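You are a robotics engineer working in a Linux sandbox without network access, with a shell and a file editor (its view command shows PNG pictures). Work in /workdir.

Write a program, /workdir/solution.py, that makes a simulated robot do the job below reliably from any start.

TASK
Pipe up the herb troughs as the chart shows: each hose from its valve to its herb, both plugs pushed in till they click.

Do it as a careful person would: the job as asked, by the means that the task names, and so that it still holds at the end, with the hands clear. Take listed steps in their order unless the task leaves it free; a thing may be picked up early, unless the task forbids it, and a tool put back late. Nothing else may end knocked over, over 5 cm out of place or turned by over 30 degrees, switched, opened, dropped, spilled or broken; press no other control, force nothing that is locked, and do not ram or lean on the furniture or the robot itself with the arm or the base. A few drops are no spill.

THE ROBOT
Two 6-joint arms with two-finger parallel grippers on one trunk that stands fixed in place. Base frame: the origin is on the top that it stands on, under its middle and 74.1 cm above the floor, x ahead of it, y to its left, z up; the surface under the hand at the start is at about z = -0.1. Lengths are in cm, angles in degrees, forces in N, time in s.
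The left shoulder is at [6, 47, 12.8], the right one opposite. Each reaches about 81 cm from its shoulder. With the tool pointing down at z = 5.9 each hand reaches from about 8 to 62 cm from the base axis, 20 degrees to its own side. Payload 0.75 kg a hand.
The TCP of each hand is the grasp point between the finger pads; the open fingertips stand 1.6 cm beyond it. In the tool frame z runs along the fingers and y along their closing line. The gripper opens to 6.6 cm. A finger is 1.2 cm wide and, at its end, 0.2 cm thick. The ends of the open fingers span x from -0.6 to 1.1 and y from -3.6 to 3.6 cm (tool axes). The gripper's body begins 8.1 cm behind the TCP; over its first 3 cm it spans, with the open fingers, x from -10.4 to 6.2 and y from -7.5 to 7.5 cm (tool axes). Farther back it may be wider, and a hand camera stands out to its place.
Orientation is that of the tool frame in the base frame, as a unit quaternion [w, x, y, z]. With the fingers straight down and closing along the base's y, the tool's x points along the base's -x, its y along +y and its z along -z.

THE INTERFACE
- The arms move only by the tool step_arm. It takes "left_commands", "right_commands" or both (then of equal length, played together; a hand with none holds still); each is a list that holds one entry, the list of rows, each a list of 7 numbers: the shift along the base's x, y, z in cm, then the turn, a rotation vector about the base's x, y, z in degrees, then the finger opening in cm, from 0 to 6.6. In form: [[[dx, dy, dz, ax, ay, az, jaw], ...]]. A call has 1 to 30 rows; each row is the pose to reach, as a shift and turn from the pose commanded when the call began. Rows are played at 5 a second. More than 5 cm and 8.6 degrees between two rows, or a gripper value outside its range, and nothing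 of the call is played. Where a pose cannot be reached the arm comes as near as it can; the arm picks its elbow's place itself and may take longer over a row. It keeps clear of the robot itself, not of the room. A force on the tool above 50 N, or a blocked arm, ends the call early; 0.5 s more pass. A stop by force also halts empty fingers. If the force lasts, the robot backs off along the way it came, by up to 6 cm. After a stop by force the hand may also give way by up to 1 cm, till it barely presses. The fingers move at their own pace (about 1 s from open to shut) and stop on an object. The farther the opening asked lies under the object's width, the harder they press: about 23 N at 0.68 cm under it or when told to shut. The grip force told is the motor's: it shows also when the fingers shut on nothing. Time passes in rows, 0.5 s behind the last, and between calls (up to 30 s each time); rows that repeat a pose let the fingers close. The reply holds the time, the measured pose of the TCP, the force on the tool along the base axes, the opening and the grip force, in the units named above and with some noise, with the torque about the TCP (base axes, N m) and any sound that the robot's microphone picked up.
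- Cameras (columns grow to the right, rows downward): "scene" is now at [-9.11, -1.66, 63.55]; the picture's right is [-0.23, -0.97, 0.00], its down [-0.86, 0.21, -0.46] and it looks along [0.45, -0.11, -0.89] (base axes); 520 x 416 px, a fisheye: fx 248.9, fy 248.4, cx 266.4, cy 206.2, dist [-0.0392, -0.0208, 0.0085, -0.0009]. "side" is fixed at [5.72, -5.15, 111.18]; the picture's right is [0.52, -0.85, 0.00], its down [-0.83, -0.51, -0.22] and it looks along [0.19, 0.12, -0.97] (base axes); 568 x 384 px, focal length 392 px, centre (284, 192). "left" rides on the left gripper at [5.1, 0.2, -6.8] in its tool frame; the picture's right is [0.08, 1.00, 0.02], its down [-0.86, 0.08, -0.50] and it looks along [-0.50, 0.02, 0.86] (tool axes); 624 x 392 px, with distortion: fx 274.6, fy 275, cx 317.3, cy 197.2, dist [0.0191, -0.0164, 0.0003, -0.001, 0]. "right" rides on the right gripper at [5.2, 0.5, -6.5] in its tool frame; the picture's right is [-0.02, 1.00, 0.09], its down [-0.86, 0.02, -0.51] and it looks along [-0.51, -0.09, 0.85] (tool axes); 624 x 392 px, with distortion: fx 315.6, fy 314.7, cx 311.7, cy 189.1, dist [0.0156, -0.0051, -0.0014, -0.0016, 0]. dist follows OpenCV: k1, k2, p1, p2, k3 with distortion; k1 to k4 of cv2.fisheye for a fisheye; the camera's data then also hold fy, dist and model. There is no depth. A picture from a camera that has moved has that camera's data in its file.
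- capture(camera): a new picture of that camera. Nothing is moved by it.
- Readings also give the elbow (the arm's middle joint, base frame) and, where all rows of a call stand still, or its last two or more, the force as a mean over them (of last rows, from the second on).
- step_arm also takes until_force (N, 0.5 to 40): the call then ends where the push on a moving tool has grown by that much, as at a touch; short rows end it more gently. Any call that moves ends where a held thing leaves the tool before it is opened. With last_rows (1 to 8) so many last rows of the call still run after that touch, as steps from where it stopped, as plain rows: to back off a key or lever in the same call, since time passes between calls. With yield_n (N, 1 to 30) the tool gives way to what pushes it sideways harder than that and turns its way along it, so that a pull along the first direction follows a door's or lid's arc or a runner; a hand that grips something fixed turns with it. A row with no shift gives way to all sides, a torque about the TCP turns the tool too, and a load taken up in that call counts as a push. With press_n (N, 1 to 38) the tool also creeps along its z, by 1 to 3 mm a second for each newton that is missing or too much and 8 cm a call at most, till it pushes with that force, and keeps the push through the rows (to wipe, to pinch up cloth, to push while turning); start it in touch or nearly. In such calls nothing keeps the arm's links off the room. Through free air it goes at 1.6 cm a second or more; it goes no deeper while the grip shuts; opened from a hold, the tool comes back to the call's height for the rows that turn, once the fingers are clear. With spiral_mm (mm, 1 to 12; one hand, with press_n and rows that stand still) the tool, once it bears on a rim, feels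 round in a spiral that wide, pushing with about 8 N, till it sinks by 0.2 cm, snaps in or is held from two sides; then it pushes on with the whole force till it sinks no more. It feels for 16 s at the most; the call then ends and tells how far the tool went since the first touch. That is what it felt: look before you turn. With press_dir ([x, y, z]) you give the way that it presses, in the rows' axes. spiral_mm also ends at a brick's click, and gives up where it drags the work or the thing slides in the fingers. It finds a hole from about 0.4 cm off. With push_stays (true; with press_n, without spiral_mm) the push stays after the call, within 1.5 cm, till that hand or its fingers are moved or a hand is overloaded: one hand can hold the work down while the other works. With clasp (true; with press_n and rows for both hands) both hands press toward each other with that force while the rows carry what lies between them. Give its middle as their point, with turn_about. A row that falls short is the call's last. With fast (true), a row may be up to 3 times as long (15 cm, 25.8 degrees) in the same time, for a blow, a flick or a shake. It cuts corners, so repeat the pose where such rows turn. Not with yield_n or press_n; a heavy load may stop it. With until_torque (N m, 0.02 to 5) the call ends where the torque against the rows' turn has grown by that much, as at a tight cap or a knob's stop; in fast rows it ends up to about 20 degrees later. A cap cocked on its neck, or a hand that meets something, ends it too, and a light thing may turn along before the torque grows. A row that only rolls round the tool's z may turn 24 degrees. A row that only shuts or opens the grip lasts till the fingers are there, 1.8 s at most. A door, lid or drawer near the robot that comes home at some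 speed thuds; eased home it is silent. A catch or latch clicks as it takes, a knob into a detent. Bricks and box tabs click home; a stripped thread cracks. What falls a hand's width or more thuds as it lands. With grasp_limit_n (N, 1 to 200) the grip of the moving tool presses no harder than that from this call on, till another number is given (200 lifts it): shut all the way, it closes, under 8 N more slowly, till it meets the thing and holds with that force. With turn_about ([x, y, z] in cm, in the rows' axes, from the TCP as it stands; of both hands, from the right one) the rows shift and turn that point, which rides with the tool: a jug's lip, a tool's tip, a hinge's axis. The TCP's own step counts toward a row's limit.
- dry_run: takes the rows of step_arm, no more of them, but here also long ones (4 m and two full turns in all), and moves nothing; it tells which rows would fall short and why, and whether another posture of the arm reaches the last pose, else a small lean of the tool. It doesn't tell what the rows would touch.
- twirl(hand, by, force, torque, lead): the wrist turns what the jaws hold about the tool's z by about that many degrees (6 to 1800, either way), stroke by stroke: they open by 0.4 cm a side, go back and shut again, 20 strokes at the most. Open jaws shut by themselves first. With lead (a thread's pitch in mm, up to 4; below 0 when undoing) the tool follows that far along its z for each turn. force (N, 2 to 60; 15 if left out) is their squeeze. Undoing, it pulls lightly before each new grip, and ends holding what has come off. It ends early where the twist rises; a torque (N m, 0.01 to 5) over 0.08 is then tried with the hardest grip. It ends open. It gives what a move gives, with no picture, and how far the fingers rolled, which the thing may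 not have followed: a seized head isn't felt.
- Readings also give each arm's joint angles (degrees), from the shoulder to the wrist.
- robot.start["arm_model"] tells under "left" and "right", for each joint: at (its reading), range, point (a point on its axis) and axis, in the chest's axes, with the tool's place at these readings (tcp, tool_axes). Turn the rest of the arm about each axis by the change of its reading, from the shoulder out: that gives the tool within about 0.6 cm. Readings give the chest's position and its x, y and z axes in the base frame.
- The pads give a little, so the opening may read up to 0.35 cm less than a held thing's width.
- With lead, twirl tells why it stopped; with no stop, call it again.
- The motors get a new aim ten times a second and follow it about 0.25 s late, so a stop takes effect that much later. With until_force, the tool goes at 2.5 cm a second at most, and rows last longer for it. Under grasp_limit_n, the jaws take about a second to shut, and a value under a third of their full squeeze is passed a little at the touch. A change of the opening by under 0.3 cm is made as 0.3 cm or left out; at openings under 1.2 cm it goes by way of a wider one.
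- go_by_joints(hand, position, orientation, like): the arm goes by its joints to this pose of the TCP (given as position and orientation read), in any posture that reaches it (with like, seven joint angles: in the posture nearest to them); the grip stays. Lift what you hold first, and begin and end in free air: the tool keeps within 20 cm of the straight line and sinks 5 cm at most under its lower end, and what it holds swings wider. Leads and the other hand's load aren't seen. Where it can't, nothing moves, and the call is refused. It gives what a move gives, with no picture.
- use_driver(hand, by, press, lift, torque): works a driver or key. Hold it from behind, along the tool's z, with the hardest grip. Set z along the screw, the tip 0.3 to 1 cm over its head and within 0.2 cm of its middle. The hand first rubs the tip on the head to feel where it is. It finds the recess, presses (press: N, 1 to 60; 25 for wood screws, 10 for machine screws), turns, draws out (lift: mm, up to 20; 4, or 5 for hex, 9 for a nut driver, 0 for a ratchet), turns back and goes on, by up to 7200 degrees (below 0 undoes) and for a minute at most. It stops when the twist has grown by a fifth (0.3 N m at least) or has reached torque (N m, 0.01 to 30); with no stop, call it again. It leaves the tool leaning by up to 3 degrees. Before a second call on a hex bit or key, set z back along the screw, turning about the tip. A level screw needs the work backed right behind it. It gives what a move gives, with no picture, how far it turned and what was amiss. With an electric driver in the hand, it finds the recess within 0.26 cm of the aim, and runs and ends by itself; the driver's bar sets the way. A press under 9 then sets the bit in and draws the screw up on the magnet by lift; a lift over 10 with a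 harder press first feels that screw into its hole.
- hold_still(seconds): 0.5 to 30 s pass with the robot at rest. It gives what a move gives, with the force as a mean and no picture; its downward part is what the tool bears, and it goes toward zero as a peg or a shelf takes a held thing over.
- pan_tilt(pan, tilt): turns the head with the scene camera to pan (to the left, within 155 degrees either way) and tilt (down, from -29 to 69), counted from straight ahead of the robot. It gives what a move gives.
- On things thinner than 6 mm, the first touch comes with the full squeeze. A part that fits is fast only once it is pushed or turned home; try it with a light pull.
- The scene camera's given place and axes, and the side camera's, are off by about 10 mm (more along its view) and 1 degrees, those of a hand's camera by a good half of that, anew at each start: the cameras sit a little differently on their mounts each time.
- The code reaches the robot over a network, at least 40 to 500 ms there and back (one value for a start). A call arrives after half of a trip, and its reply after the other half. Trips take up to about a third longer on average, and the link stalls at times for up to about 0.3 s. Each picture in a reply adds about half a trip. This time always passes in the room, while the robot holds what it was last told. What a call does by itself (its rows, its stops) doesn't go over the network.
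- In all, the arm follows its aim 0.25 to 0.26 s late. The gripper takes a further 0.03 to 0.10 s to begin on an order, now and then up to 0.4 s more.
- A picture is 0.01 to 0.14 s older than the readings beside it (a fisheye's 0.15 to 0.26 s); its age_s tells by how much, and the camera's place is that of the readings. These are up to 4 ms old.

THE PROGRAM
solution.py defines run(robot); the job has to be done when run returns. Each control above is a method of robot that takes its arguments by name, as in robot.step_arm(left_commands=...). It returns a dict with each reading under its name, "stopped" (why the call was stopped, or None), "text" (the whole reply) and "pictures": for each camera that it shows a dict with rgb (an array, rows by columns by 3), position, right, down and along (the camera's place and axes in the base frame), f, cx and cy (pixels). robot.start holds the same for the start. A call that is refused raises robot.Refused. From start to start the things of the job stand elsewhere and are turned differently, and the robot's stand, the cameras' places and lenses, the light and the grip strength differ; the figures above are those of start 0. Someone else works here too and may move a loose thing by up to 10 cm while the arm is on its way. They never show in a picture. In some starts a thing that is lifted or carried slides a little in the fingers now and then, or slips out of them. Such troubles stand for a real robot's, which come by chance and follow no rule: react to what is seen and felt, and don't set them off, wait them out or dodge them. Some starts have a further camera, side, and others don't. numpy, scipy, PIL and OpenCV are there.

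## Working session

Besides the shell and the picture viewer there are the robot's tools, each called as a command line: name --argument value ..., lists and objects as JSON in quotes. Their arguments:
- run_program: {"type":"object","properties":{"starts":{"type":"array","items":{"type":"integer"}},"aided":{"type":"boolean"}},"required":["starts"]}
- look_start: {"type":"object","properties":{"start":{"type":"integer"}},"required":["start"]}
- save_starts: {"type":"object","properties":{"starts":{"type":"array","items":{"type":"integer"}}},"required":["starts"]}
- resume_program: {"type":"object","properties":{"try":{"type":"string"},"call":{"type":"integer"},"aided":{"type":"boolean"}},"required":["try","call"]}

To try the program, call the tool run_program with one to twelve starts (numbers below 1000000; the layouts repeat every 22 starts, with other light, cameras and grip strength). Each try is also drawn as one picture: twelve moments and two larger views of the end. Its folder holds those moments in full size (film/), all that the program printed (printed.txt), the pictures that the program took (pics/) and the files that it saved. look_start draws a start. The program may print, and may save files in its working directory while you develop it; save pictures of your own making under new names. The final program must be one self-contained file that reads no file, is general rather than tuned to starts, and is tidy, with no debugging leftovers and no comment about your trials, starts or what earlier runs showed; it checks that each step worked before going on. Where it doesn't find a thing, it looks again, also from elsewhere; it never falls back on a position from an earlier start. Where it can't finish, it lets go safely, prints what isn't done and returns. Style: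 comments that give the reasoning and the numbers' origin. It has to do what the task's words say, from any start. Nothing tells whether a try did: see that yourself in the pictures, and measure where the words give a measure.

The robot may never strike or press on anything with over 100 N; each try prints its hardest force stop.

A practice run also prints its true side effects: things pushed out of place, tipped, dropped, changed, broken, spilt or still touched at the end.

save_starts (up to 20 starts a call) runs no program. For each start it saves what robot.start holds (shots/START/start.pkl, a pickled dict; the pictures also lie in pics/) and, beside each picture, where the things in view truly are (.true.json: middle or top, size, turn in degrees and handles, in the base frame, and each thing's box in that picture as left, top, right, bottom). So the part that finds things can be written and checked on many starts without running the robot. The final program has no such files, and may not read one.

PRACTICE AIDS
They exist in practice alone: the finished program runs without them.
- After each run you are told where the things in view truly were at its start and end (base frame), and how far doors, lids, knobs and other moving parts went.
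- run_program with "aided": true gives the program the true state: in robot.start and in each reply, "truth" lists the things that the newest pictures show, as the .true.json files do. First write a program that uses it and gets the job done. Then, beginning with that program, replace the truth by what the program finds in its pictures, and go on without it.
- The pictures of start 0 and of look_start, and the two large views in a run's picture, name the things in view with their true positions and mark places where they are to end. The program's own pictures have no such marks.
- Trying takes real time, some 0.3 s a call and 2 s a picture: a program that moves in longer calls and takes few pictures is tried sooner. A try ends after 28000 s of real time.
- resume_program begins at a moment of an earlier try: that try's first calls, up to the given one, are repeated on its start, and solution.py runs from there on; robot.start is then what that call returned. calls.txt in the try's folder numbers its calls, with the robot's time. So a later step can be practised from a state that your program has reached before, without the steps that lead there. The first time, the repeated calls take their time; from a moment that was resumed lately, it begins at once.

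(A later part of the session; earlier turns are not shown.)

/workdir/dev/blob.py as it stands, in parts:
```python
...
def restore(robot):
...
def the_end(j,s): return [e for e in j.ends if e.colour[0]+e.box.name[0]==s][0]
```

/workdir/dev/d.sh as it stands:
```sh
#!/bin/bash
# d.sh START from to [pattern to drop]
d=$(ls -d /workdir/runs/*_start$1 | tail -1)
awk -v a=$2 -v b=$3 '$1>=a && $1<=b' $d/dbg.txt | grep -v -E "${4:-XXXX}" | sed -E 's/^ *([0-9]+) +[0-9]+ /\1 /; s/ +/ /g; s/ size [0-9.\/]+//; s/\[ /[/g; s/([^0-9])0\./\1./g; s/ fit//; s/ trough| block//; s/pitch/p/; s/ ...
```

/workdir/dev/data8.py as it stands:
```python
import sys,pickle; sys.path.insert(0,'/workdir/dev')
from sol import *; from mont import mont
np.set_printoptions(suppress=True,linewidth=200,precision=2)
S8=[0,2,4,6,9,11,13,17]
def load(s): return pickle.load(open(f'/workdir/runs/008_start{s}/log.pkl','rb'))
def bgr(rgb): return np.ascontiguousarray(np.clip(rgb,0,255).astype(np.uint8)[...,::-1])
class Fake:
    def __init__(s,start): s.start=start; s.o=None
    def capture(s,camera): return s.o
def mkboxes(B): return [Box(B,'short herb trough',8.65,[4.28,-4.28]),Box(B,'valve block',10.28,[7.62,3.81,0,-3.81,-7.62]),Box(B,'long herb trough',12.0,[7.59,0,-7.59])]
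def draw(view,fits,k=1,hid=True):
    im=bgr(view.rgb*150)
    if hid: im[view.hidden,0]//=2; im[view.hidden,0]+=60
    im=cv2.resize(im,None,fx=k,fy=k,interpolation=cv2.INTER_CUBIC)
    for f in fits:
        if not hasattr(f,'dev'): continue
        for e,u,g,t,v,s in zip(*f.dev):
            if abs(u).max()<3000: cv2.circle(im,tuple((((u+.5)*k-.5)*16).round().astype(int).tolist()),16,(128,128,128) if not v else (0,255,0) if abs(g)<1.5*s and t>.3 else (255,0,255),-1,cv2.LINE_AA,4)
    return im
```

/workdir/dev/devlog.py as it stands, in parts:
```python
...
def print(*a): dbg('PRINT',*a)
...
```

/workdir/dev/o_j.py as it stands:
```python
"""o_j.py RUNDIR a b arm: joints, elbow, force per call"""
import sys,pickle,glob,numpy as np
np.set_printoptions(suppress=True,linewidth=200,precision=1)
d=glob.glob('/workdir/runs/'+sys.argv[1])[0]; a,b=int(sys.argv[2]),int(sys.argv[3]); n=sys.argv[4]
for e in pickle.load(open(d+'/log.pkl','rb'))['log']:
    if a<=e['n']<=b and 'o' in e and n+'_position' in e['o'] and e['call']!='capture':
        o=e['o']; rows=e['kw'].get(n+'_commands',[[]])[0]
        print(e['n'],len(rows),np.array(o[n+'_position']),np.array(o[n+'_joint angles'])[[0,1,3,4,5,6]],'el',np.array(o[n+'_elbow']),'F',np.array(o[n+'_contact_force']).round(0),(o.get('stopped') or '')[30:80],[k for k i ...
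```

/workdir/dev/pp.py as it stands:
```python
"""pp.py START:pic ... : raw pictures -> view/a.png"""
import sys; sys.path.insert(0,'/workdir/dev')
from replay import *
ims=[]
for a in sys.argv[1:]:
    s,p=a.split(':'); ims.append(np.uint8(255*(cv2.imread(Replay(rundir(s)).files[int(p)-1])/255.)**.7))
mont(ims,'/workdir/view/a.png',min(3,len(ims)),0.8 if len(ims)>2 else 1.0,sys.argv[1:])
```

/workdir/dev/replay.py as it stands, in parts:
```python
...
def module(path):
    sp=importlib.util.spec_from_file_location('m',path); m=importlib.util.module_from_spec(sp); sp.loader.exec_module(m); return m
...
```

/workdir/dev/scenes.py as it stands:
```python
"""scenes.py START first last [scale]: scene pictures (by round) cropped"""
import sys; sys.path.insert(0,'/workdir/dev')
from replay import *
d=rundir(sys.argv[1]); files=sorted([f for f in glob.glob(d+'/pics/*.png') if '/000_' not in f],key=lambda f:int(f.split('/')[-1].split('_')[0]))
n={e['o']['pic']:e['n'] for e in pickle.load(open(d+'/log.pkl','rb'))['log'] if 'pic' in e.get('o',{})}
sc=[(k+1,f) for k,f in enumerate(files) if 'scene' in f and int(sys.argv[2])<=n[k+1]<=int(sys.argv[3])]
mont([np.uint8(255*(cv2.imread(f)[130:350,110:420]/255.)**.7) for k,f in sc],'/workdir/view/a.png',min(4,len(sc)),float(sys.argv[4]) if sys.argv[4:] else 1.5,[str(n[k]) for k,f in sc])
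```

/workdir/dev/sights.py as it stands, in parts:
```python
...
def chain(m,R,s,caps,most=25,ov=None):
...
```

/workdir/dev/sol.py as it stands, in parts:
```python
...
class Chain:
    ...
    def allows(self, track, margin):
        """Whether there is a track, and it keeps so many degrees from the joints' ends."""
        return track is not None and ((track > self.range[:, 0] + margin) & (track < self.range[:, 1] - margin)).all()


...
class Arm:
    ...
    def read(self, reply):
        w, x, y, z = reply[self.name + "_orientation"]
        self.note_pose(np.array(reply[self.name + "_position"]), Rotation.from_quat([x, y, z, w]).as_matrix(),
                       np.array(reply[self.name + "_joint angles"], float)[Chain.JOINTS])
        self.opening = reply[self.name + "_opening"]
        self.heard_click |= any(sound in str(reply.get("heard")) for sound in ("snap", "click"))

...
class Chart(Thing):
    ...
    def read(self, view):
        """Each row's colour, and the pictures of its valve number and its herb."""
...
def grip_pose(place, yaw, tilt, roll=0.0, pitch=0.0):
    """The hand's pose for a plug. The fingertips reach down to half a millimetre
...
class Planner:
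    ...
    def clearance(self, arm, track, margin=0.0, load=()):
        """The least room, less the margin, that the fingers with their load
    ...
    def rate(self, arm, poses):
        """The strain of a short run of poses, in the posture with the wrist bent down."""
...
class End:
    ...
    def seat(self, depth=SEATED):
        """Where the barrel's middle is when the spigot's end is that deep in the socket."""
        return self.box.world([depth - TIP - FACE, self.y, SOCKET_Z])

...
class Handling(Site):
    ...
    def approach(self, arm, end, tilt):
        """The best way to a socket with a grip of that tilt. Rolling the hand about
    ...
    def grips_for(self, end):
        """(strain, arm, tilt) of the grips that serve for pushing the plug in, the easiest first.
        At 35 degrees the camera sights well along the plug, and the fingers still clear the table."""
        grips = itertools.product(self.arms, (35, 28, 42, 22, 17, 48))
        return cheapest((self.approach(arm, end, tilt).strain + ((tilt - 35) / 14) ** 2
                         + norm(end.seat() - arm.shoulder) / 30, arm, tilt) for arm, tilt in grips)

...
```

View /workdir/view/a.png

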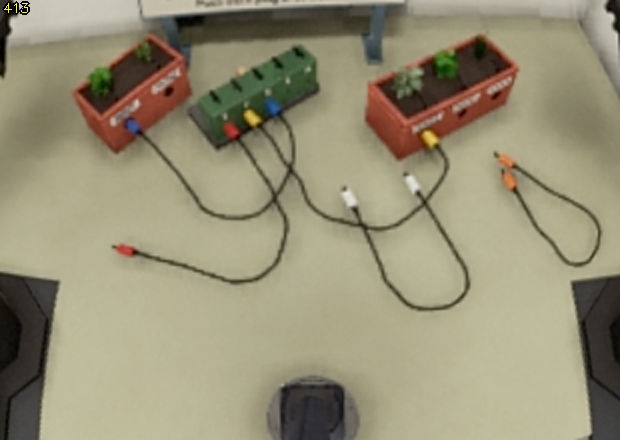

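```bash
cd /workdir; OMP_NUM_THREADS=1 python3 dev/state.py 043_start59 414; cp dev/blob.py dev/blob_59_414.py; cat > dev/thawb.py <<'E'
"""load(blobfile) -> (module, job) offline with dev/sol.py"""
import sys,os; sys.path.insert(0,'/workdir/dev')
from replay import *
from data8 import Fake
np.set_printoptions(suppress=True,linewidth=200,precision=1)
def load(blob):
    m=module(os.environ.get('SOL','/workdir/dev/sol.py')); exec(open('/workdir/dev/'+blob).read(),m.__dict__)
    return m,m.restore(Fake(None))
E
cat > dev/o_59.py <<'E'
from thawb import *
m,j=load('blob_59_414.py'); e=m.the_end(j,'rs')
print([j.belief.x[b.pose] for b in j.boxes]); print([(round(s,1),a.name,t) for s,a,t in j.grips_for(e)])
def why(arm,poses):
    P=j.planner; got=[]
    f=P.strain
    def st(arm,track):
        if track is None: got.append('none'); return 0
        got.append(f"{'' if arm.chain.allows(track,6) else 'LIM'} f{P.clearance(arm,track)[0]:.1f} h{P.clearance(arm,track)[1]:.1f} s{max(map(arm.chain.stretch,track)):.0f}"); return 0
    P.strain=st; P.rate(arm,poses); P.strain=f
    return got[0] if got else 'lead'
for arm in j.arms:
  for tilt in (17,22,28,35,42,48):
    print(arm.name,tilt,np.array(j.approach(arm,e,tilt)))
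    for roll in (-40,-20,0,20):
        print('    ',roll,' | '.join(why(arm,[m.grip_pose(e.seat(d)+l*m.UP,e.box.yaw,tilt,roll)]) for d,l in ((-4,3),(-4,.7),(-2.3,2),(-1.8,0),(m.SEATED,0))))
E
cd dev; python3 o_59.py
```

```text
ok ('red', None)Traceback (most recent call last):
  File "/workdir/dev/o_59.py", line 2, in <module>
    m,j=load('blob_59_414.py'); e=m.the_end(j,'rs')
        ~~~~^^^^^^^^^^^^^^^^^^
  File "/workdir/dev/thawb.py", line 8, in load
    return m,m.restore(Fake(None))
             ~~~~~~~~~^^^^^^^^^^^^
  File "<string>", line 4, in restore
NameError: name 'TB' is not defined
```

```bash
cd /workdir/dev; sed -i 's/; exec(open/; m.TB={}; exec(open/' thawb.py; python3 o_59.py
```

```text
[array([ 48. , -20.7,  30.5]), array([48.7, 28.7, 49.3]), array([49.8,  9.2, 37. ])]
[(np.float64(13.9), 'left', 17)]
left 17 [ 10.6 -20.   -2.3   2. ]
     -40  f0.8 h2.9 s37 |  f-0.2 h0.9 s36 |  f1.5 h1.5 s37 |  f0.9 h-0.5 s36 |  f0.1 h-1.2 s36
     -20  f0.3 h3.5 s44 |  f-0.6 h2.0 s43 |  f1.0 h2.4 s43 |  f0.3 h1.2 s43 |  f0.1 h1.2 s43
     0  f-0.1 h3.2 s51 |  f-1.2 h1.2 s50 |  f0.7 h1.8 s50 |  f0.3 h-0.2 s50 |  f0.1 h0.0 s50
     20  f-0.3 h2.1 s57 |  f-1.3 h-0.1 s57 |  f0.4 h1.4 s57 |  f0.1 h-0.6 s56 |  f0.1 h-0.6 s56
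left 22 [  inf -20.   -4.    0.7]
     -40  f0.6 h3.8 s37 |  f-0.4 h2.1 s37 |  f1.2 h2.2 s37 |  f0.6 h0.2 s37 |  f0.4 h-0.6 s37
     -20  f0.1 h3.2 s44 |  f-0.9 h2.0 s43 |  f0.7 h1.8 s44 |  f-0.1 h0.8 s43 |  f0.4 h1.2 s43
     0  f-0.4 h2.9 s51 |  f-1.4 h1.2 s50 |  f0.3 h1.3 s50 |  f-0.3 h-0.8 s50 |  f0.4 h-0.5 s50
     20  f-0.6 h1.8 s57 |  f-1.6 h-0.5 s56 |  f-0.1 h0.8 s57 |  f-0.5 h-1.3 s56 |  f0.4 h-1.3 s56
left 28 [  inf -30.   -4.    0.7]
     -40  f0.5 h3.4 s38 |  f-0.5 h2.2 s38 |  f0.9 h2.0 s38 | LIM f0.3 h1.0 s37 |  f0.4 h0.1 s37
     -20  f-0.1 h2.9 s44 |  f-1.2 h1.9 s44 |  f0.2 h1.3 s44 |  f-0.7 h0.1 s43 |  f0.4 h0.3 s43
     0  f-0.7 h2.6 s51 |  f-1.6 h1.5 s50 |  f-0.2 h0.8 s50 |  f-1.0 h-0.7 s50 |  f0.4 h-1.0 s50
     20  f-0.9 h1.4 s57 |  f-1.8 h-0.9 s56 |  f-0.6 h0.3 s56 |  f-1.2 h-1.2 s56 |  f0.4 h-1.7 s56
left 35 [inf  0.  0.  0.]
     -40  f0.2 h3.0 s39 | LIM f-0.7 h2.1 s39 |  f0.5 h1.3 s39 | LIM f-0.2 h0.5 s38 | LIM f0.4 h0.4 s38
     -20  f-0.4 h2.7 s45 |  f-1.6 h1.9 s44 |  f-0.3 h1.1 s44 |  f-1.2 h-0.3 s44 |  f0.2 h-0.7 s43
     0  f-0.9 h2.4 s51 |  f-1.6 h0.9 s50 |  f-0.8 h0.5 s50 |  f-1.6 h-0.5 s50 |  f0.3 h-1.1 s49
     20  f-1.1 h0.9 s56 |  f-2.0 h-1.4 s56 |  f-1.2 h-0.1 s56 |  f-2.0 h-2.1 s55 |  f0.3 h-1.7 s55
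left 42 [inf  0.  0.  0.]
     -40  f-0.1 h2.7 s40 | LIM f-1.0 h1.3 s40 | LIM f0.0 h0.8 s40 | LIM f-0.7 h0.3 s39 | LIM f0.4 h-0.4 s39
     -20  f-0.7 h2.7 s45 |  f-1.6 h1.4 s45 |  f-0.7 h0.8 s45 |  f-1.6 h-0.1 s44 |  f-0.7 h-1.3 s44
     0  f-1.1 h2.4 s51 |  f-1.6 h0.1 s50 |  f-1.4 h0.7 s50 |  f-2.0 h-0.6 s50 |  f-0.4 h-1.7 s49
     20  f-1.4 h0.2 s56 |  f-2.0 h-2.1 s55 |  f-1.6 h-0.8 s55 |  f-2.0 h-2.8 s55 |  f-0.5 h-1.7 s55
left 48 [inf  0.  0.  0.]
     -40 LIM f-0.5 h2.4 s42 | LIM f-1.1 h0.3 s41 | LIM f-0.5 h0.8 s41 | LIM f-1.1 h-0.0 s41 | LIM f-0.2 h-1.1 s40
     -20  f-1.0 h2.5 s46 |  f-1.6 h0.4 s46 |  f-1.2 h0.7 s45 |  f-2.0 h-0.2 s45 |  f-1.3 h-1.7 s45
     0  f-1.1 h1.8 s51 |  f-1.9 h-0.5 s50 |  f-1.6 h0.5 s50 |  f-2.0 h-1.3 s50 |  f-0.9 h-1.7 s49
     20  f-1.6 h-0.5 s55 |  f-2.0 h-2.5 s55 |  f-2.0 h-1.5 s55 |  f-2.0 h-2.9 s55 |  f-1.1 h-2.1 s54
right 17 [inf  0.  0.  0.]
     -40 lead | lead | lead | lead | lead
     -20 lead | lead | lead | lead | lead
     0 lead | lead | lead | lead | lead
     20 lead | lead | lead | lead | lead
right 22 [inf  0.  0.  0.]
     -40 lead | lead | lead | lead | lead
     -20 lead | lead | lead | lead | lead
     0 lead | lead | lead | lead | lead
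     20 lead | lead | lead | lead | lead
right 28 [inf  0.  0.  0.]
     -40 lead | lead | lead | lead | lead
     -20 lead | lead | lead | lead | lead
     0 lead | lead | lead | lead | lead
     20 lead | lead | lead | lead | lead
right 35 [inf  0.  0.  0.]
     -40 lead | lead | lead | lead | lead
     -20 lead | lead | lead | lead | lead
     0 lead | lead | lead | lead | lead
     20 lead | lead | lead | lead | lead
right 42 [inf  0.  0.  0.]
     -40 lead | lead | lead | lead | lead
     -20 lead | lead | lead | lead | lead
     0 lead | lead | lead | lead | lead
     20 lead | lead | lead | lead | lead
right 48 [inf  0.  0.  0.]
     -40 lead | lead | lead | lead | lead
     -20 lead | lead | lead | lead | lead
     0 lead | lead | lead | lead | lead
     20  f-1.6 h-0.5 s60 | LIM f-2.0 h-2.5 s60 | lead | lead | lead
```

```bash
cd /workdir; python3 dev/ev.py 85 0 1300 | cut -c1-180; grep "CHECK draw" runs/043_start85/dbg.txt | cut -c1-150; python3 dev/scenes.py 85 700 1270 1
```

```text
85: 52 bv [45 2 0] Wp20 [.37 0 3.25 1] 58PULL p21 right,[35,1,1],[24,-0,1]
79 bv [34 2 0] Wp23 [.05 .50 3 1] PICK r[35 2 1 7 -0] 0 28 101CON 133True
139 bs [34 9 0] Wp42 [0 0 0 0] PICK l[34 9 1 84 0] 0 22 160CON 229True
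235 rs [36 36 0] Wp75 [0 0 0 0] PICK l[35 36 1 14 0] 0 35 252CON 316True
322 ol [37 -38 0] Wp105 [0 0 0 0] PICK r[36 -37 1 -9 1] 0 22 338CON 375True
381 yv [34 -3 0] Wp125 [.49 0 .50 1] 387PULL p126 right,[26,-4,1],[17,3,1]
407 yv [29 4 0] Wp128 [0 1.50 3.50 0] PICK r[29 4 1 2 1] 2 35 426CON 466True
472 yl [34 -16 0] Wp149 [0 1.50 3.50 0] PICK r[34 -16 1 -39 2] 2 35 493CON 535True
541 wl [38 -18 0] Wp173 [.36 2.50 5.50 0] 547PULL p174 right,[25,-14,1],[22,-13 ,1]
561 wl [34 -17 0] Wp176 [.43 0 3.25 1] PICK r[35 -17 1 -15 -0] 0 35 584!plug sits badly in fingers 584LAY
591 wl [32 -16 0] Wp186 [.19 2.50 4.75 0] 597PULL p187 right,[26,-14,1],[19,-10,1]
614 wl [25 -15 0] Wp189 [0 0 2.25 0] PICK r[25 -16 1 -47 2] 0 35 629CON 679True
685 rv [49 17 0] Wp213 [0 0 0 0] PICK l[49 16 1 28 1] 0 45 702LAY 719CON PICK l[35 13 5 67 -1] 35 798True 804CON PICK l[39 22 5 6 0] 35 885True 891CON PICK l[42 31 5 31 -0] 35 918T
924 rv [33 -1 0] Wp314 [0 0 2.25 0] PICK l[34 -1 1 -53 3] 0 20 944LAY
955 rv [31 7 0] Wp322 [.17 0 0 1] 961PULL p323 left,[24,12,1],[22,18,1]
980 rv [29 12 0] Wp325 [0 0 0 0] PICK l[29 11 1 -12 -1] 0 20 999LAY
1012 rv [28 5 0] Wp333 [0 1.50 2 0] 1018PULL p334 left,[22,13,1],[22,17,1]
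1034 rv [31 12 0] Wp336 [.06 0 0 1] PICK r[31 12 1 16 -3] 0 35 1051CON 1087True 1093CON PICK l[46 25 5 21 -0] 35 1126True 1133CON PICK r[49 3 5 50 -0] 35 1152True 1158CON PICK r[52
 310   563 CHECK draw_box the red plug at the short trough [ 0.93  0.06 -6.77]
 316   568 CHECK drawn [ 0.85  0.07 -6.26] err [-0.94  0.95 -0.16  0.8 ] size 1.007/1.000
 734  1287 CHECK draw_box the blue plug at the short trough [ 10.85  17.15 -40.64]
 798  1337 CHECK drawn [ 6.78  6.96 20.64] err [-0.57  1.45  0.04  3.9 ] size 1.006/1.000
 817  1366 CHECK draw_box the red plug at the short trough [ 7.02  7.31 22.45]
 885  1421 CHECK drawn [ 2.52  3.37 -0.07] err [-1.01  1.35 -0.02  1.61] size 1.006/1.000
 904  1450 CHECK draw_box the blue plug at the short trough [ 2.52  3.6  -0.04]
 918  1460 CHECK drawn [1.47 2.36 7.27] err [-0.95  1.35 -0.01  3.27] size 1.005/1.000
1106  1784 CHECK draw_box the red plug at the short trough [1.47 2.91 9.1 ]
1126  1800 CHECK drawn [0.63 1.92 2.8 ] err [-1.02  0.99 -0.02  1.74] size 1.005/1.000
1146  1861 CHECK draw_box the red plug at the valve block [ -2.78   2.69 -19.12]
1152  1866 CHECK drawn [ -2.95   2.9  -18.08] err [-0.06  0.72 -0.02  0.55] size 1.005/0.997
1171  1899 CHECK draw_box the yellow plug at the valve block [ -2.89   2.81 -18.68]
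1177  1906 CHECK drawn [ -3.11   2.91 -17.61] err [ 0.1   0.7  -0.01  0.07] size 1.004/0.997
1198  1941 CHECK draw_box the red plug at the valve block [ -2.69   2.65 -19.11]
1204  1946 CHECK drawn [ -2.91   2.69 -17.51] err [-0.1   0.83 -0.    0.97] size 1.004/0.997
1224  1977 CHECK draw_box the yellow plug at the valve block [ -2.92   2.63 -17.96]
1230  1982 CHECK drawn [ -3.11   2.71 -16.85] err [0.1  0.8  0.   0.31] size 1.004/0.997
1249  2012 CHECK draw_box the yellow plug at the valve block [ -2.71   2.51 -18.4 ]
1255  2018 CHECK drawn [ -3.     2.54 -16.89] err [-0.01  0.98  0.01  0.36] size 1.004/0.997
```

View /workdir/view/a.png

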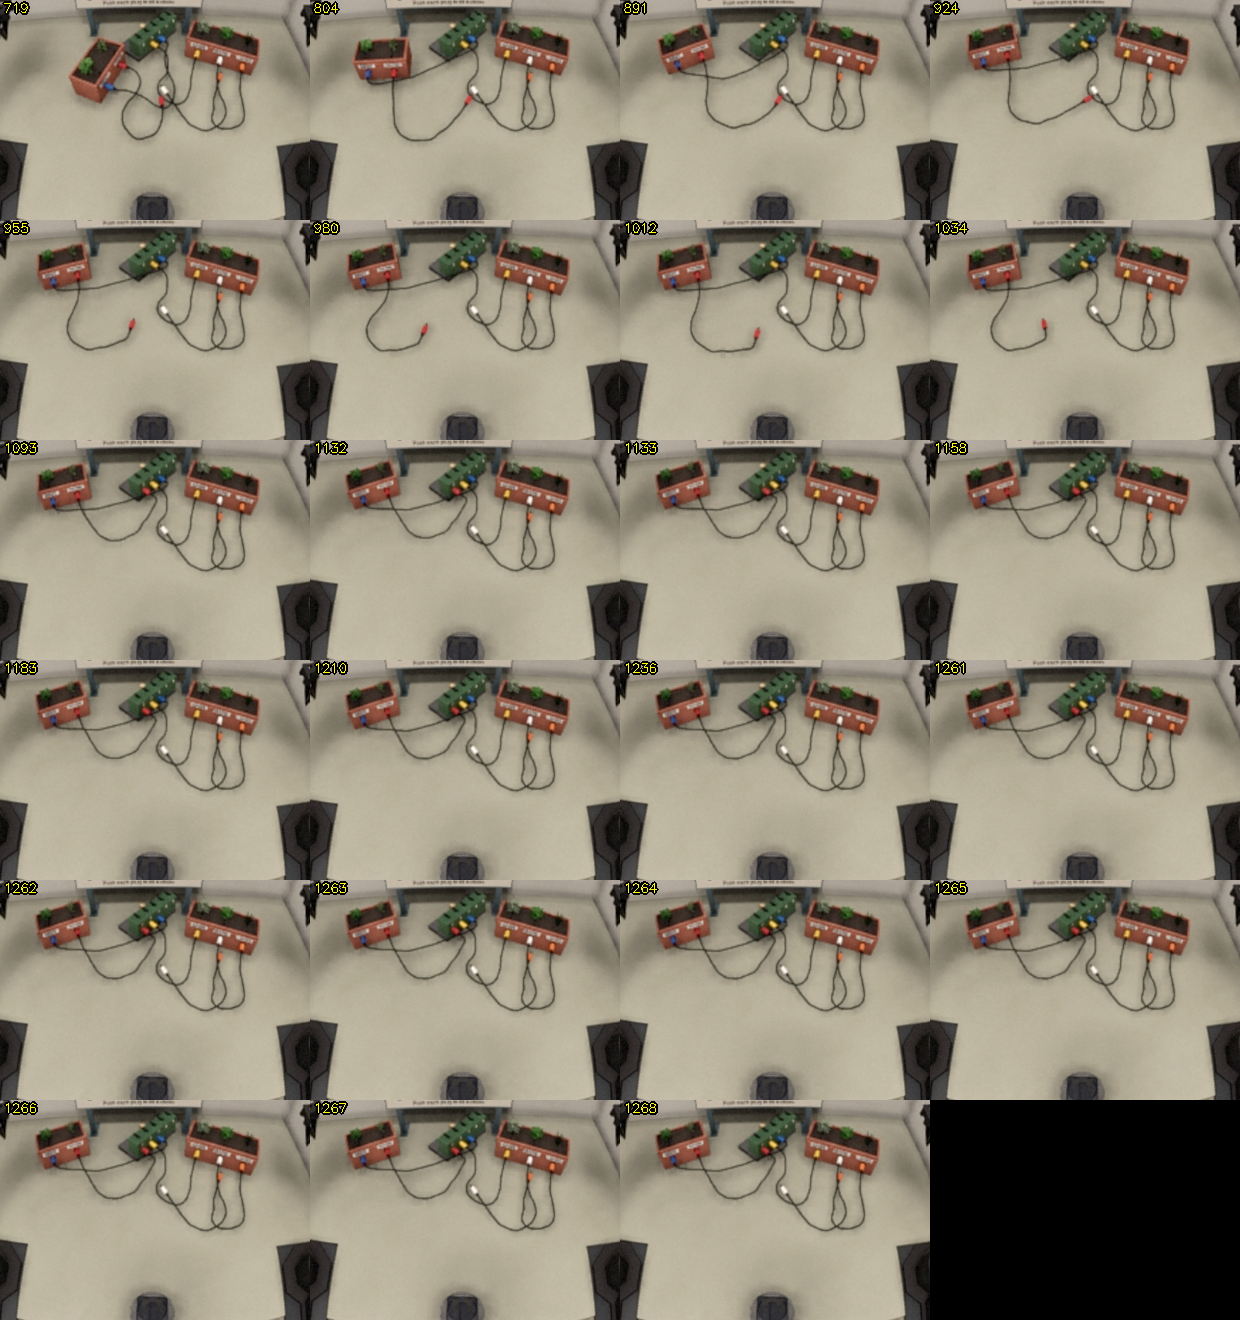

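```bash
cd /workdir; dev/d.sh 85 685 720 | cut -c1-170; python3 dev/o_j.py 043_start85 698 718 left | cut -c1-200; python3 dev/pp.py 85:212 85:213 85:217 85:218 85:219 85:220
```

```text
685 CANDS p212 rv(49,17,30) ov(42,-20,-20) wv(37,-3,30)
685 FETCH the red plug at the valve [48.88 16.52 .42]
687 p213 Plug ok .96/68 z.7 err [-.22 .72 -.12] y 2 p 1/0
687 WAY red p213 [. . . .]
687 PICK left red [48.77 16.14 .65 27.55 .81] .00 45
689 p214 Plug ok 1.00/23 z1.0 err [-.14 .88 -.08] y 2 p 0/0
691 p215 Plug ok 1.00/50 z.7 err [-.25 .95 . ] y 1 p -0/0
693 p216 Plug ok .45/60 z2.1 err [.15 .98 .05] y 2 p -7/0
698 p217 Plug ok .51/59 z.6 err [.08 .99 .06] y 2 p -7/0
699 shut 1.32
699 gripped 1.32 [.19 . 1.15 . -44.71]
701 p218 Plug ok .97/60 z1.7 held [.41 .01 1.06 -.24 -38.53] err [-.23 .95 .1 ] y 1 p -1/0
702 LAY DOWN
708 moveerr l [.84 .42 .2 ] dq [-.89 -.05 -.06 -.64 -.08 .35] q [68. 36. 72. -40. 79. 107.]
709 moveerr l [.62 .34 .09] dq [-.57 .01 .11 -.76 .02 .21] q [72. 38. 69. -39. 82. 108.]
710 moveerr l [.58 .26 . ] dq [-.54 .16 -.06 -.53 .07 .27] q [74. 41. 64. -38. 86. 108.]
711 moveerr l [.59 .22 .05] dq [-.59 .15 -.23 -.35 .15 .1 ] q [77. 44. 58. -37. 89. 109.]
712 moveerr l [-1.8 -1.01 .3 ] dq [1.78 -.2 -.86 1.61 .66 -.59] q [74. 44. 65. -37. 81. 109.]
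719 p219 short ok .93/70 z.1 err [-.52 .65 -.06 .82]
719 p219 valve ok .81/70 z.2 err [-.71 .87 -.06 -.11]
719 CONNECT the blue plug at the short 4.28 CHECK reseat
699 4 [48.1 13.5  2. ] [ 51.6  36.9  85.2 -48.6  54.  100.1] el [20.2 29.2 33.2] F [-7.  6.  2.]  []
700 6 [48.1 13.7  4.4] [ 51.4  34.5  84.4 -46.9  56.6  97.1] el [19.7 29.9 34.2] F [ 1. -0. -6.]  []
702 4 [48.  13.9  8.7] [ 51.6  30.6  82.5 -45.1  61.   93. ] el [18.7 31.  35.6] F [ 2. -1. -8.]  []
703 3 [45.8 12.   8.7] [ 55.   30.8  82.3 -45.   63.   95.8] el [17.7 30.2 35.5] F [-2.  6. -0.]  []
704 3 [43.7 10.4  8.8] [ 58.1  31.   81.6 -44.5  65.1  97.4] el [16.8 29.6 35.5] F [-4. 10. -2.]  []
705 4 [41.5  8.5  8.8] [ 61.5  31.9  79.9 -44.   67.9  99.2] el [16.  28.6 35.1] F [-2. 12. -2.]  []
706 4 [39.4  6.6  8.9] [ 64.7  33.   77.9 -43.5  70.2 101.2] el [15.1 27.7 34.7] F [-0. 13. -2.]  []
707 4 [37.1  4.8  8.8] [ 68.   34.2  75.9 -43.4  72.6 103.1] el [14.2 26.8 34.3] F [ 2. 12. -3.]  []
708 4 [35.4  3.1  9. ] [ 70.6  35.9  72.6 -42.7  75.3 104.3] el [13.4 25.9 33.6] F [ 5. 15. -4.]  []
709 4 [32.9  1.2  8.9] [ 73.9  38.1  68.9 -42.2  78.4 105.2] el [12.4 24.7 32.7] F [ 6. 16. -3.]  []
710 4 [30.6 -0.8  8.9] [ 76.8  40.8  64.  -41.4  81.8 106. ] el [11.5 23.5 31.6] F [ 7. 17. -3.]  []
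711 4 [28.4 -2.6  9. ] [ 79.5  43.8  58.2 -40.7  85.3 106.2] el [10.6 22.3 30.3] F [10.  6. -1.]  []
712 4 [30.4 -1.8  5.2] [ 76.7  43.8  65.  -40.3  76.6 106.3] el [11.8 22.6 30.3] F [ 0. -3.  4.]  []
713 5 [29.8 -1.9  1.9] [ 77.2  46.1  66.9 -40.4  73.3 108.4] el [11.7 21.9 29.3] F [ 1. -1.  4.]  []
714 3 [29.5 -1.9  1.8] [ 77.6  46.1  67.3 -40.6  73.3 108.5] el [11.5 21.8 29.3] F [ 5. -6.  4.]  []
715 4 [29.3 -2.   1.6] [ 77.7  46.1  67.5 -40.3  72.9 108.2] el [11.5 21.8 29.3] F [ 4. -6.  3.]  []
716 4 [27.3 -2.8  4.7] [ 80.2  44.7  64.2 -39.7  78.4 107.1] el [10.3 22.  29.9] F [ 7.  3. -5.]  []
717 18 [32.9 37.  28.4] [ 24.9 -21.9 102.6  -6.4  85.7  18.7] el [ 0.9 49.4 42.9] F [ 1. -1. -5.]  []
718 0 [32.9 37.  28.5] [ 24.9 -22.  102.6  -6.4  85.7  18.7] el [ 0.8 49.4 42.9] F [ 3. -2. -1.]  []
```

View /workdir/view/a.png

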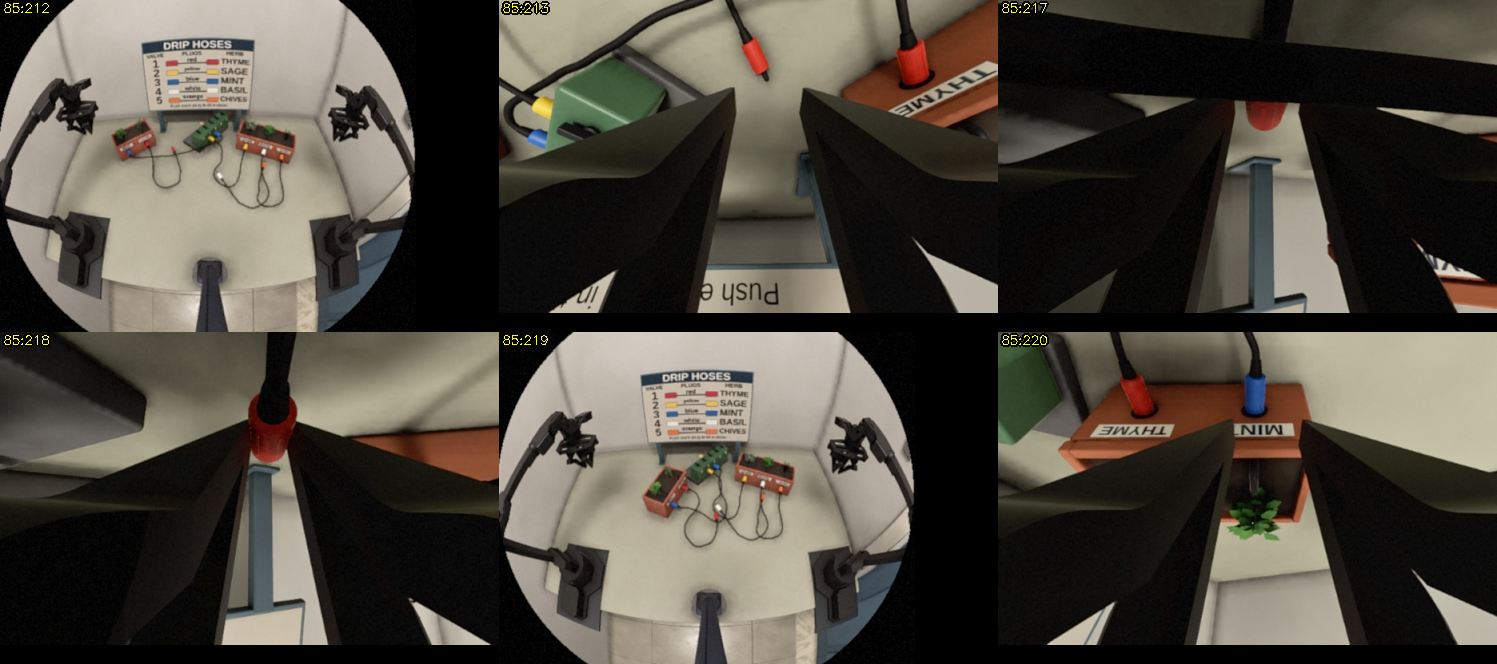

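```bash
cd /workdir; sed -n 75,264p parts/20_arm.py
```

```text
    def __init__(self, chain):
        self.chain = chain
        self.state = np.c_[self.STICK, np.zeros(6), self.SAG, np.zeros(6)]
        self.cov = np.array([np.diag(np.square([0.3 * k, 0.3 * k, 0.6, 0.2])) for k in self.STICK])

    def terms(self, q, way):
        _, _, points, axes = self.chain.links(q)
        load = np.cross(axes, points[5] - points)[:, 2] / 50.0    # about 1 at full stretch
        return np.c_[way, way * abs(load), load, np.ones(6)]

    def lead(self, q, way):
        return (self.terms(q, way) * self.state).sum(axis=1)

    def learn(self, q, way, lead, usable, travel):
        for j, h in enumerate(self.terms(q, way)):
            self.cov[j, 3, 3] += 0.05 ** 2 + (0.01 * travel) ** 2
            if usable[j]:
                gain = self.cov[j] @ h / (h @ self.cov[j] @ h + 0.12 ** 2)
                self.state[j] += gain * np.clip(lead[j] - h @ self.state[j], -1.5, 1.5)
                self.cov[j] -= np.outer(gain, h @ self.cov[j])


class Arm:
    """Moves one soft arm and keeps its latest readings.

    The fingers are up to 1.5 cm and 6 degrees from where the motors say. That is
    modelled as an error in each joint: a fixed part, and a part that wanders
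    with the posture. Both are learnt from what the hand's camera sees.
    """

    ROW_CM, ROW_DEG, ROWS = 4.8, 8.3, 30    # within step_arm's 5 cm, 8.6 deg, 30 rows
    STIFFNESS = np.array([270, 270, 270, 90, 90, 40])   # N cm per degree, with the fingers pinned
    WANDER = np.array([0.2, 0.3, 0.3, 0.6, 0.6, 0.6])   # degrees: a few mm each at the fingers

    def __init__(self, robot, name, belief):
        self.robot, self.name, self.belief = robot, name, belief
        self.side = 1 if name == "left" else -1
        self.chain = Chain(robot.start["arm_model"][name], np.array(robot.start["chest position"]))
        self.shoulder, self.friction = self.chain.points[1], Friction(self.chain)
        self.offsets = belief.add(0, [1.0, 0.7, 0.7, 3.0, 3.0, 3.0])
        self.wander = belief.add(0, self.WANDER)
        self.mount = belief.add(0, 0.6 * CAMERA_ERROR)
        self.way = np.zeros(6)      # the way each joint was last turned
        self.heard_click, self.table_colour = False, None
        self.q_read = np.array(robot.start[name + "_joint angles"], float)[Chain.JOINTS]
        self.read(robot.start)
        p, rot = self.aim = self.chain.pose(self.q_read)
        place, axes = camera_pose(robot.start["pictures"][name])
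        self.camera = ((place - p) @ rot, rot.T @ axes)     # in the tool's frame
        self.jaw = min(self.opening, JAW_OPEN)

    @property
    def q(self):
        return self.q_read + self.belief.x[self.offsets] + self.belief.x[self.wander]

    def pose(self):
        return self.chain.pose(self.q)

    def read(self, reply):
        w, x, y, z = reply[self.name + "_orientation"]
        self.note_pose(np.array(reply[self.name + "_position"]), Rotation.from_quat([x, y, z, w]).as_matrix(),
                       np.array(reply[self.name + "_joint angles"], float)[Chain.JOINTS])
        self.opening = reply[self.name + "_opening"]
        self.heard_click |= any(sound in str(reply.get("heard")) for sound in ("snap", "click"))

    def note_pose(self, p, rot, near):
        # The pose is told more finely than the joint angles, so refine them by it.
        q = self.chain.solve(p, rot, near)
        q = near if q is None else q
        self.belief.fade(self.wander, np.exp(-(0.1 + abs(q - self.q_read).max()) / 60), self.WANDER)
        self.q_read = q

    def look(self):
        picture = self.robot.capture(camera=self.name)["pictures"][self.name]
        # The arm may have crept since its last reply; the camera's place tells.
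        place, axes = camera_pose(picture)
        rot = axes @ self.camera[1].T
        self.note_pose(place - rot @ self.camera[0], rot, self.q_read)
        view = View(picture, self.belief, self.mount, self)
        if self.table_colour is None:
            self.table_colour = view.table_colour
        Fingers(self).hide(view)
        return view

    def look_wide(self):
        """A picture with the fingers spread, out of the camera's way."""
        with self.opened(JAW_OPEN):
            return self.look()

    def command(self, poses, rest=2):
        """Commands straight lines through the poses (as the motors count), then rests."""
        rows = between([self.aim, *poses], self.ROW_CM, self.ROW_DEG)
        rows += [(rows or [self.aim])[-1]] * rest
        while rows:
            p0, r0 = self.aim
            # A row's turn counts from the call's start and must stay under half a turn.
            part = list(itertools.takewhile(lambda row: norm(turn_of(row[1] @ r0.T)) < 150, rows[:self.ROWS]))
            rows = rows[len(part):]
            table = [[*map(float, p - p0), *map(float, turn_of(r @ r0.T)), float(self.jaw)] for p, r in part]
            reply = self.robot.step_arm(**{self.name + "_commands": [table]})
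            self.read(reply)
            self.aim = part[-1]
            if reply["stopped"]:
                self.aim = self.chain.pose(self.q_read)
                raise Setback(f"the {self.name} arm {reply['stopped']}")
            if any("out of reach" in key for key in reply):
                # The command now stands where the arm got to; how far beyond is not told.
                self.aim = self.chain.pose(self.q_read + self.friction.lead(self.q_read, self.way))
                raise Setback(f"the {self.name} arm fell short of a pose")

    def anchor(self, pose=None):
        """Sets the commanded pose to a known one, as step_arm only takes changes. The
        arm goes there by its joints, which is safe only high up, and bends its wrist down."""
        p, rot = pose or self.aim
        x, y, z, w = Rotation.from_matrix(rot).as_quat()
        like = np.insert(self.chain.at, 2, 0.0)
        self.read(self.robot.go_by_joints(hand=self.name, position=p.tolist(), orientation=[w, x, y, z], like=like.tolist()))
        self.aim = p, rot

    def give(self, q):
        """The degrees by which each joint gives way to a newton at the fingers, along x, y and z."""
        tcp, _, points, axes = self.chain.links(q)
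        return np.cross(axes, tcp - points) / self.STIFFNESS[:, None]

    def move(self, p, rot, via=(), pace=1.0, push=None):
        """Goes to a pose, allowing for the joints' errors and friction.
        push is a force (N) to exert meanwhile. It is None in free air, and only
        such moves tell anything about the friction. Returns the force that holds
        the fingers back, judged by how far the joints stay behind."""
        start = self.q_read
        track = self.chain.follow(self.q, between([self.pose(), *via, (p, rot)], 3.0 * pace, 6.0 * pace))
        if not self.chain.allows(track, 2):
            raise Setback(f"a pose is out of the {self.name} arm's reach")
        track = track - (self.q - start)
        rows = []
        for before, q in zip([start, *track], track):
            way, self.way = self.way, np.where(abs(q - before) < 0.03, self.way, np.sign(q - before))
            lead = self.friction.lead(q, self.way)
            if push is not None:
                # Just aiming deeper would push away from the shoulder, as the arm is
                # seven times stiffer that way than across; so each joint gets its share.
                lead += self.give(q) @ push
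            if pace < 1 and (way != self.way).sum() > bool(rows):
                # Joints that turn back take up their lead first, or the wrist would run ahead.
                rows.append(self.chain.pose(before + lead))
            rows.append(self.chain.pose(q + lead))
        self.command(rows)
        if push is None:
            seen = q + lead - self.q_read
            usable = (self.way * (self.q_read - start) > 0.1) | (self.way * (seen - lead) > 0)
            self.friction.learn(self.q_read, self.way, seen, usable, abs(q - start)[:3].max())
        return np.linalg.lstsq(self.give(q), q - self.q_read, rcond=None)[0]

    def tow(self, poses, step, most, push=None):
        """Goes through the poses in steps, but turns back where a hose holds the fingers
        with over most N: it would drag a box along. A free move reads up to 2 N, seldom
        more, so a second reading has to agree. Tells whether it got through."""
        steps = [self.pose(), *between([self.pose(), *poses], step, 30)]
        for before, pose in zip(steps, steps[1:]):
            way = unit(pose[0] - before[0]) * [1, 1, 0]
            if all(self.move(*pose, push=push) @ way > most for _ in range(2)):
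                self.move(*before, push=GENTLY)
                return False
        return True

    def settle(self, p, rot):
        """Goes to a pose, and corrects till it is within a millimetre."""
        for _ in range(3):
            at, axes = self.pose()
            if norm(at - p) < 0.1 and norm(turn_of(axes @ rot.T)) < 1.5:
                break
            self.move(p, rot, pace=0.3)
            if norm(self.pose()[0] - p) > 0.9:      # a free arm misses by 0.6 cm at most
                raise Setback("something is in the hand's way")

    def set_jaw(self, jaw):
        if jaw != self.jaw:
            self.jaw = jaw
            self.command([], rest=4)

    @contextlib.contextmanager
    def opened(self, jaw):
        """Has the fingers at another opening than the usual one for a while."""
        try:
            yield self.set_jaw(jaw)
        finally:
            self.set_jaw(JAW)
```

```bash
cd /workdir; python3 dev/ev.py 71 0 1450 | cut -c1-200; grep "CHECK draw\|CONNECT.*long" runs/043_start71/dbg.txt | cut -c1-150; cat dev/o_cyc.py
```

```text
71: 48 ov [42 -33 1] Wp19 [0 0 0 0] PICK r[42 -33 1 -23 2] 0 42 63CON 135True
141 ol [33 -33 0] Wp48 [0 0 0 0] PICK r[33 -33 1 -59 1] 0 35 156CON 220True
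226 wl [35 -25 1] Wp77 [0 0 2 0] PICK r[35 -25 1 15 0] 0 28 243CON 313False 334False 349False 349!plug does not go in 349LAY 362CON PICK r[54 -32 5 46 1] 35 399True
405 wv [31 -23 1] Wp148 [0 0 .50 0] PICK r[31 -23 1 37 -1] 0 28 420CON 478True
484 wl [36 -30 1] Wp174 [.64 .50 3.75 1] 490PULL p175 right,[33,-25,1],[28,-18,1]
508 wl [32 -23 1] Wp177 [0 0 .25 0] PICK r[32 -23 1 -59 4] 0 28 523CON 596False 612False 626False 626!plug does not go in 626LAY 640CON PICK r[52 -33 5 34 1] 28 666True 672CON PICK r[49 -34 5 30 1] 28
699 yl [38 -11 1] Wp254 [0 1.50 3.75 0] PICK r[38 -10 1 4 2] 2 28 717CON 782False 796False 810False 810!plug does not go in 810LAY
823 yv [34 -4 1] Wp303 [.03 .50 2.50 0] PICK l[34 -4 1 8 1] 0 42 845CON 894True
900 yl [31 -18 0] Wp329 [0 1 3.50 0] PICK r[31 -18 1 -52 3] 1 35 918CON 980True 986CON 992!plug is not to be seen in its socket 995CON 1001!plug is not to be seen in its socket
1004 wl [27 -16 0] Wp369 [0 0 0 0] PICK r[27 -16 1 -41 0] 0 28 1019CON 1095False 1109False 1124False 1124!plug does not go in 1124LAY
1138 bv [36 11 0] Wp421 [0 0 0 0] PICK l[36 11 1 13 -1] 0 42 1153CON 1227True
1233 bs [35 20 0] Wp454 [0 0 0 0] PICK l[34 19 1 36 -0] 0 35 1248CON 1289True
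1295 rs [39 34 0] Wp476 [0 0 0 0] PICK l[39 33 1 22 -0] 0 35 1311CON 1376True
1382 rv [40 19 1] Wp505 [.40 .50 3.75 1] 1388PULL p506 left,[36,15,1],[29,6 ,1]
1409 rv [36 5 1] Wp508 [.96 2.50 5.50 1] PICK l[36 5 1 -20 -1] 2 35 1434!another hose has got between fingers 1434LAY
1441 rv [32 6 1] Wp518 [.53 0 3.25 1] 1447PULL p519 left,[27,9,1],[21,14,1]
 156   329  CONNECT the orange plug at the long trough -7.59 [ 0.28 10.   -4.    3.  ]
 243   543  CONNECT the white plug at the long trough 0.00 [ 0.1  0.  -4.   3. ]
 362   840  CONNECT the orange plug at the long trough -7.59 CHECK reseat
 379   873 CHECK draw_box the orange plug at the long trough [-4.18 -2.59 -6.95]
 399   901 CHECK drawn [-1.   -0.86  4.8 ] err [-1.73 -0.36 -0.19  1.99] size 1.015/1.008
 523  1179  CONNECT the white plug at the long trough 0.00 [ 0.  0. -4.  3.]
 640  1494  CONNECT the orange plug at the long trough -7.59 CHECK reseat
 654  1522 CHECK draw_box the orange plug at the long trough [-4.46 -2.48  5.73]
 666  1536 CHECK drawn [-2.95 -1.47 10.61] err [-1.48 -0.35 -0.16  0.18] size 1.013/1.008
 672  1547  CONNECT the orange plug at the long trough -7.59 CHECK reseat
 685  1572 CHECK draw_box the orange plug at the long trough [-3.13 -1.49 11.62]
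 693  1582 CHECK drawn [-2.55 -1.2  13.16] err [-1.48 -0.32 -0.15  0.63] size 1.013/1.008
 717  1631  CONNECT the yellow plug at the long trough 7.59 [ 0.  0. -4.  3.]
 918  2081  CONNECT the yellow plug at the long trough 7.59 [  0.3 -10.   -4.    3. ]
 968  2200 CHECK draw_box the yellow plug at the long trough [-4.23 -1.93 25.5 ]
 980  2215 CHECK drawn [-2.28 -0.69 12.61] err [-1.35 -0.43 -0.22 -0.82] size 1.012/1.008
 986  2225  CONNECT the yellow plug at the long trough 7.59 CHECK reseat
 995  2247  CONNECT the yellow plug at the long trough 7.59 CHECK reseat
1019  2292  CONNECT the white plug at the long trough 0.00 [ 0.  0. -4.  3.]
"""o_cyc.py RUNDIR a b arm boxinitial: per twist: push, residual force (box frame), true box move"""
import sys,re,pickle,glob; sys.path.insert(0,'/workdir/dev')
from sol import *
np.set_printoptions(suppress=True,linewidth=200,precision=2)
d=glob.glob('/workdir/runs/'+sys.argv[1])[0]; a,b=int(sys.argv[2]),int(sys.argv[3]); name=sys.argv[4]
L=pickle.load(open(d+'/log.pkl','rb'))['log']; T={}; S={}
for l in open(d+'/dbg.txt'):
    if ' twist ' in l: T[int(l.split()[0])]=' '.join(l.split()[3:])
    if ' sight ' in l: S[int(l.split()[0])]=re.sub(' +',' ',l.split('sight')[1].strip())
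c0=None
for e in L:
    if a<=e['n']<=b and e['call']=='capture' and e['n'] in S:
        t=[t for t in e['o'].get('truth',[]) if t['name'].startswith(name) and 'hose' not in t['name']]; s=''
        if t:
            c=np.r_[t[0]['centre'],t[0]['yaw']]
            if c0 is None: c0=c; R=turn([0,0,c[3]+90])
            s=np.r_[((c-c0)[:3]@R)[:2],(c-c0)[3]].round(1)
        print(e['n'],s,S[e['n']].replace('0.','.'),'|',T.get(e['n'],''))
```

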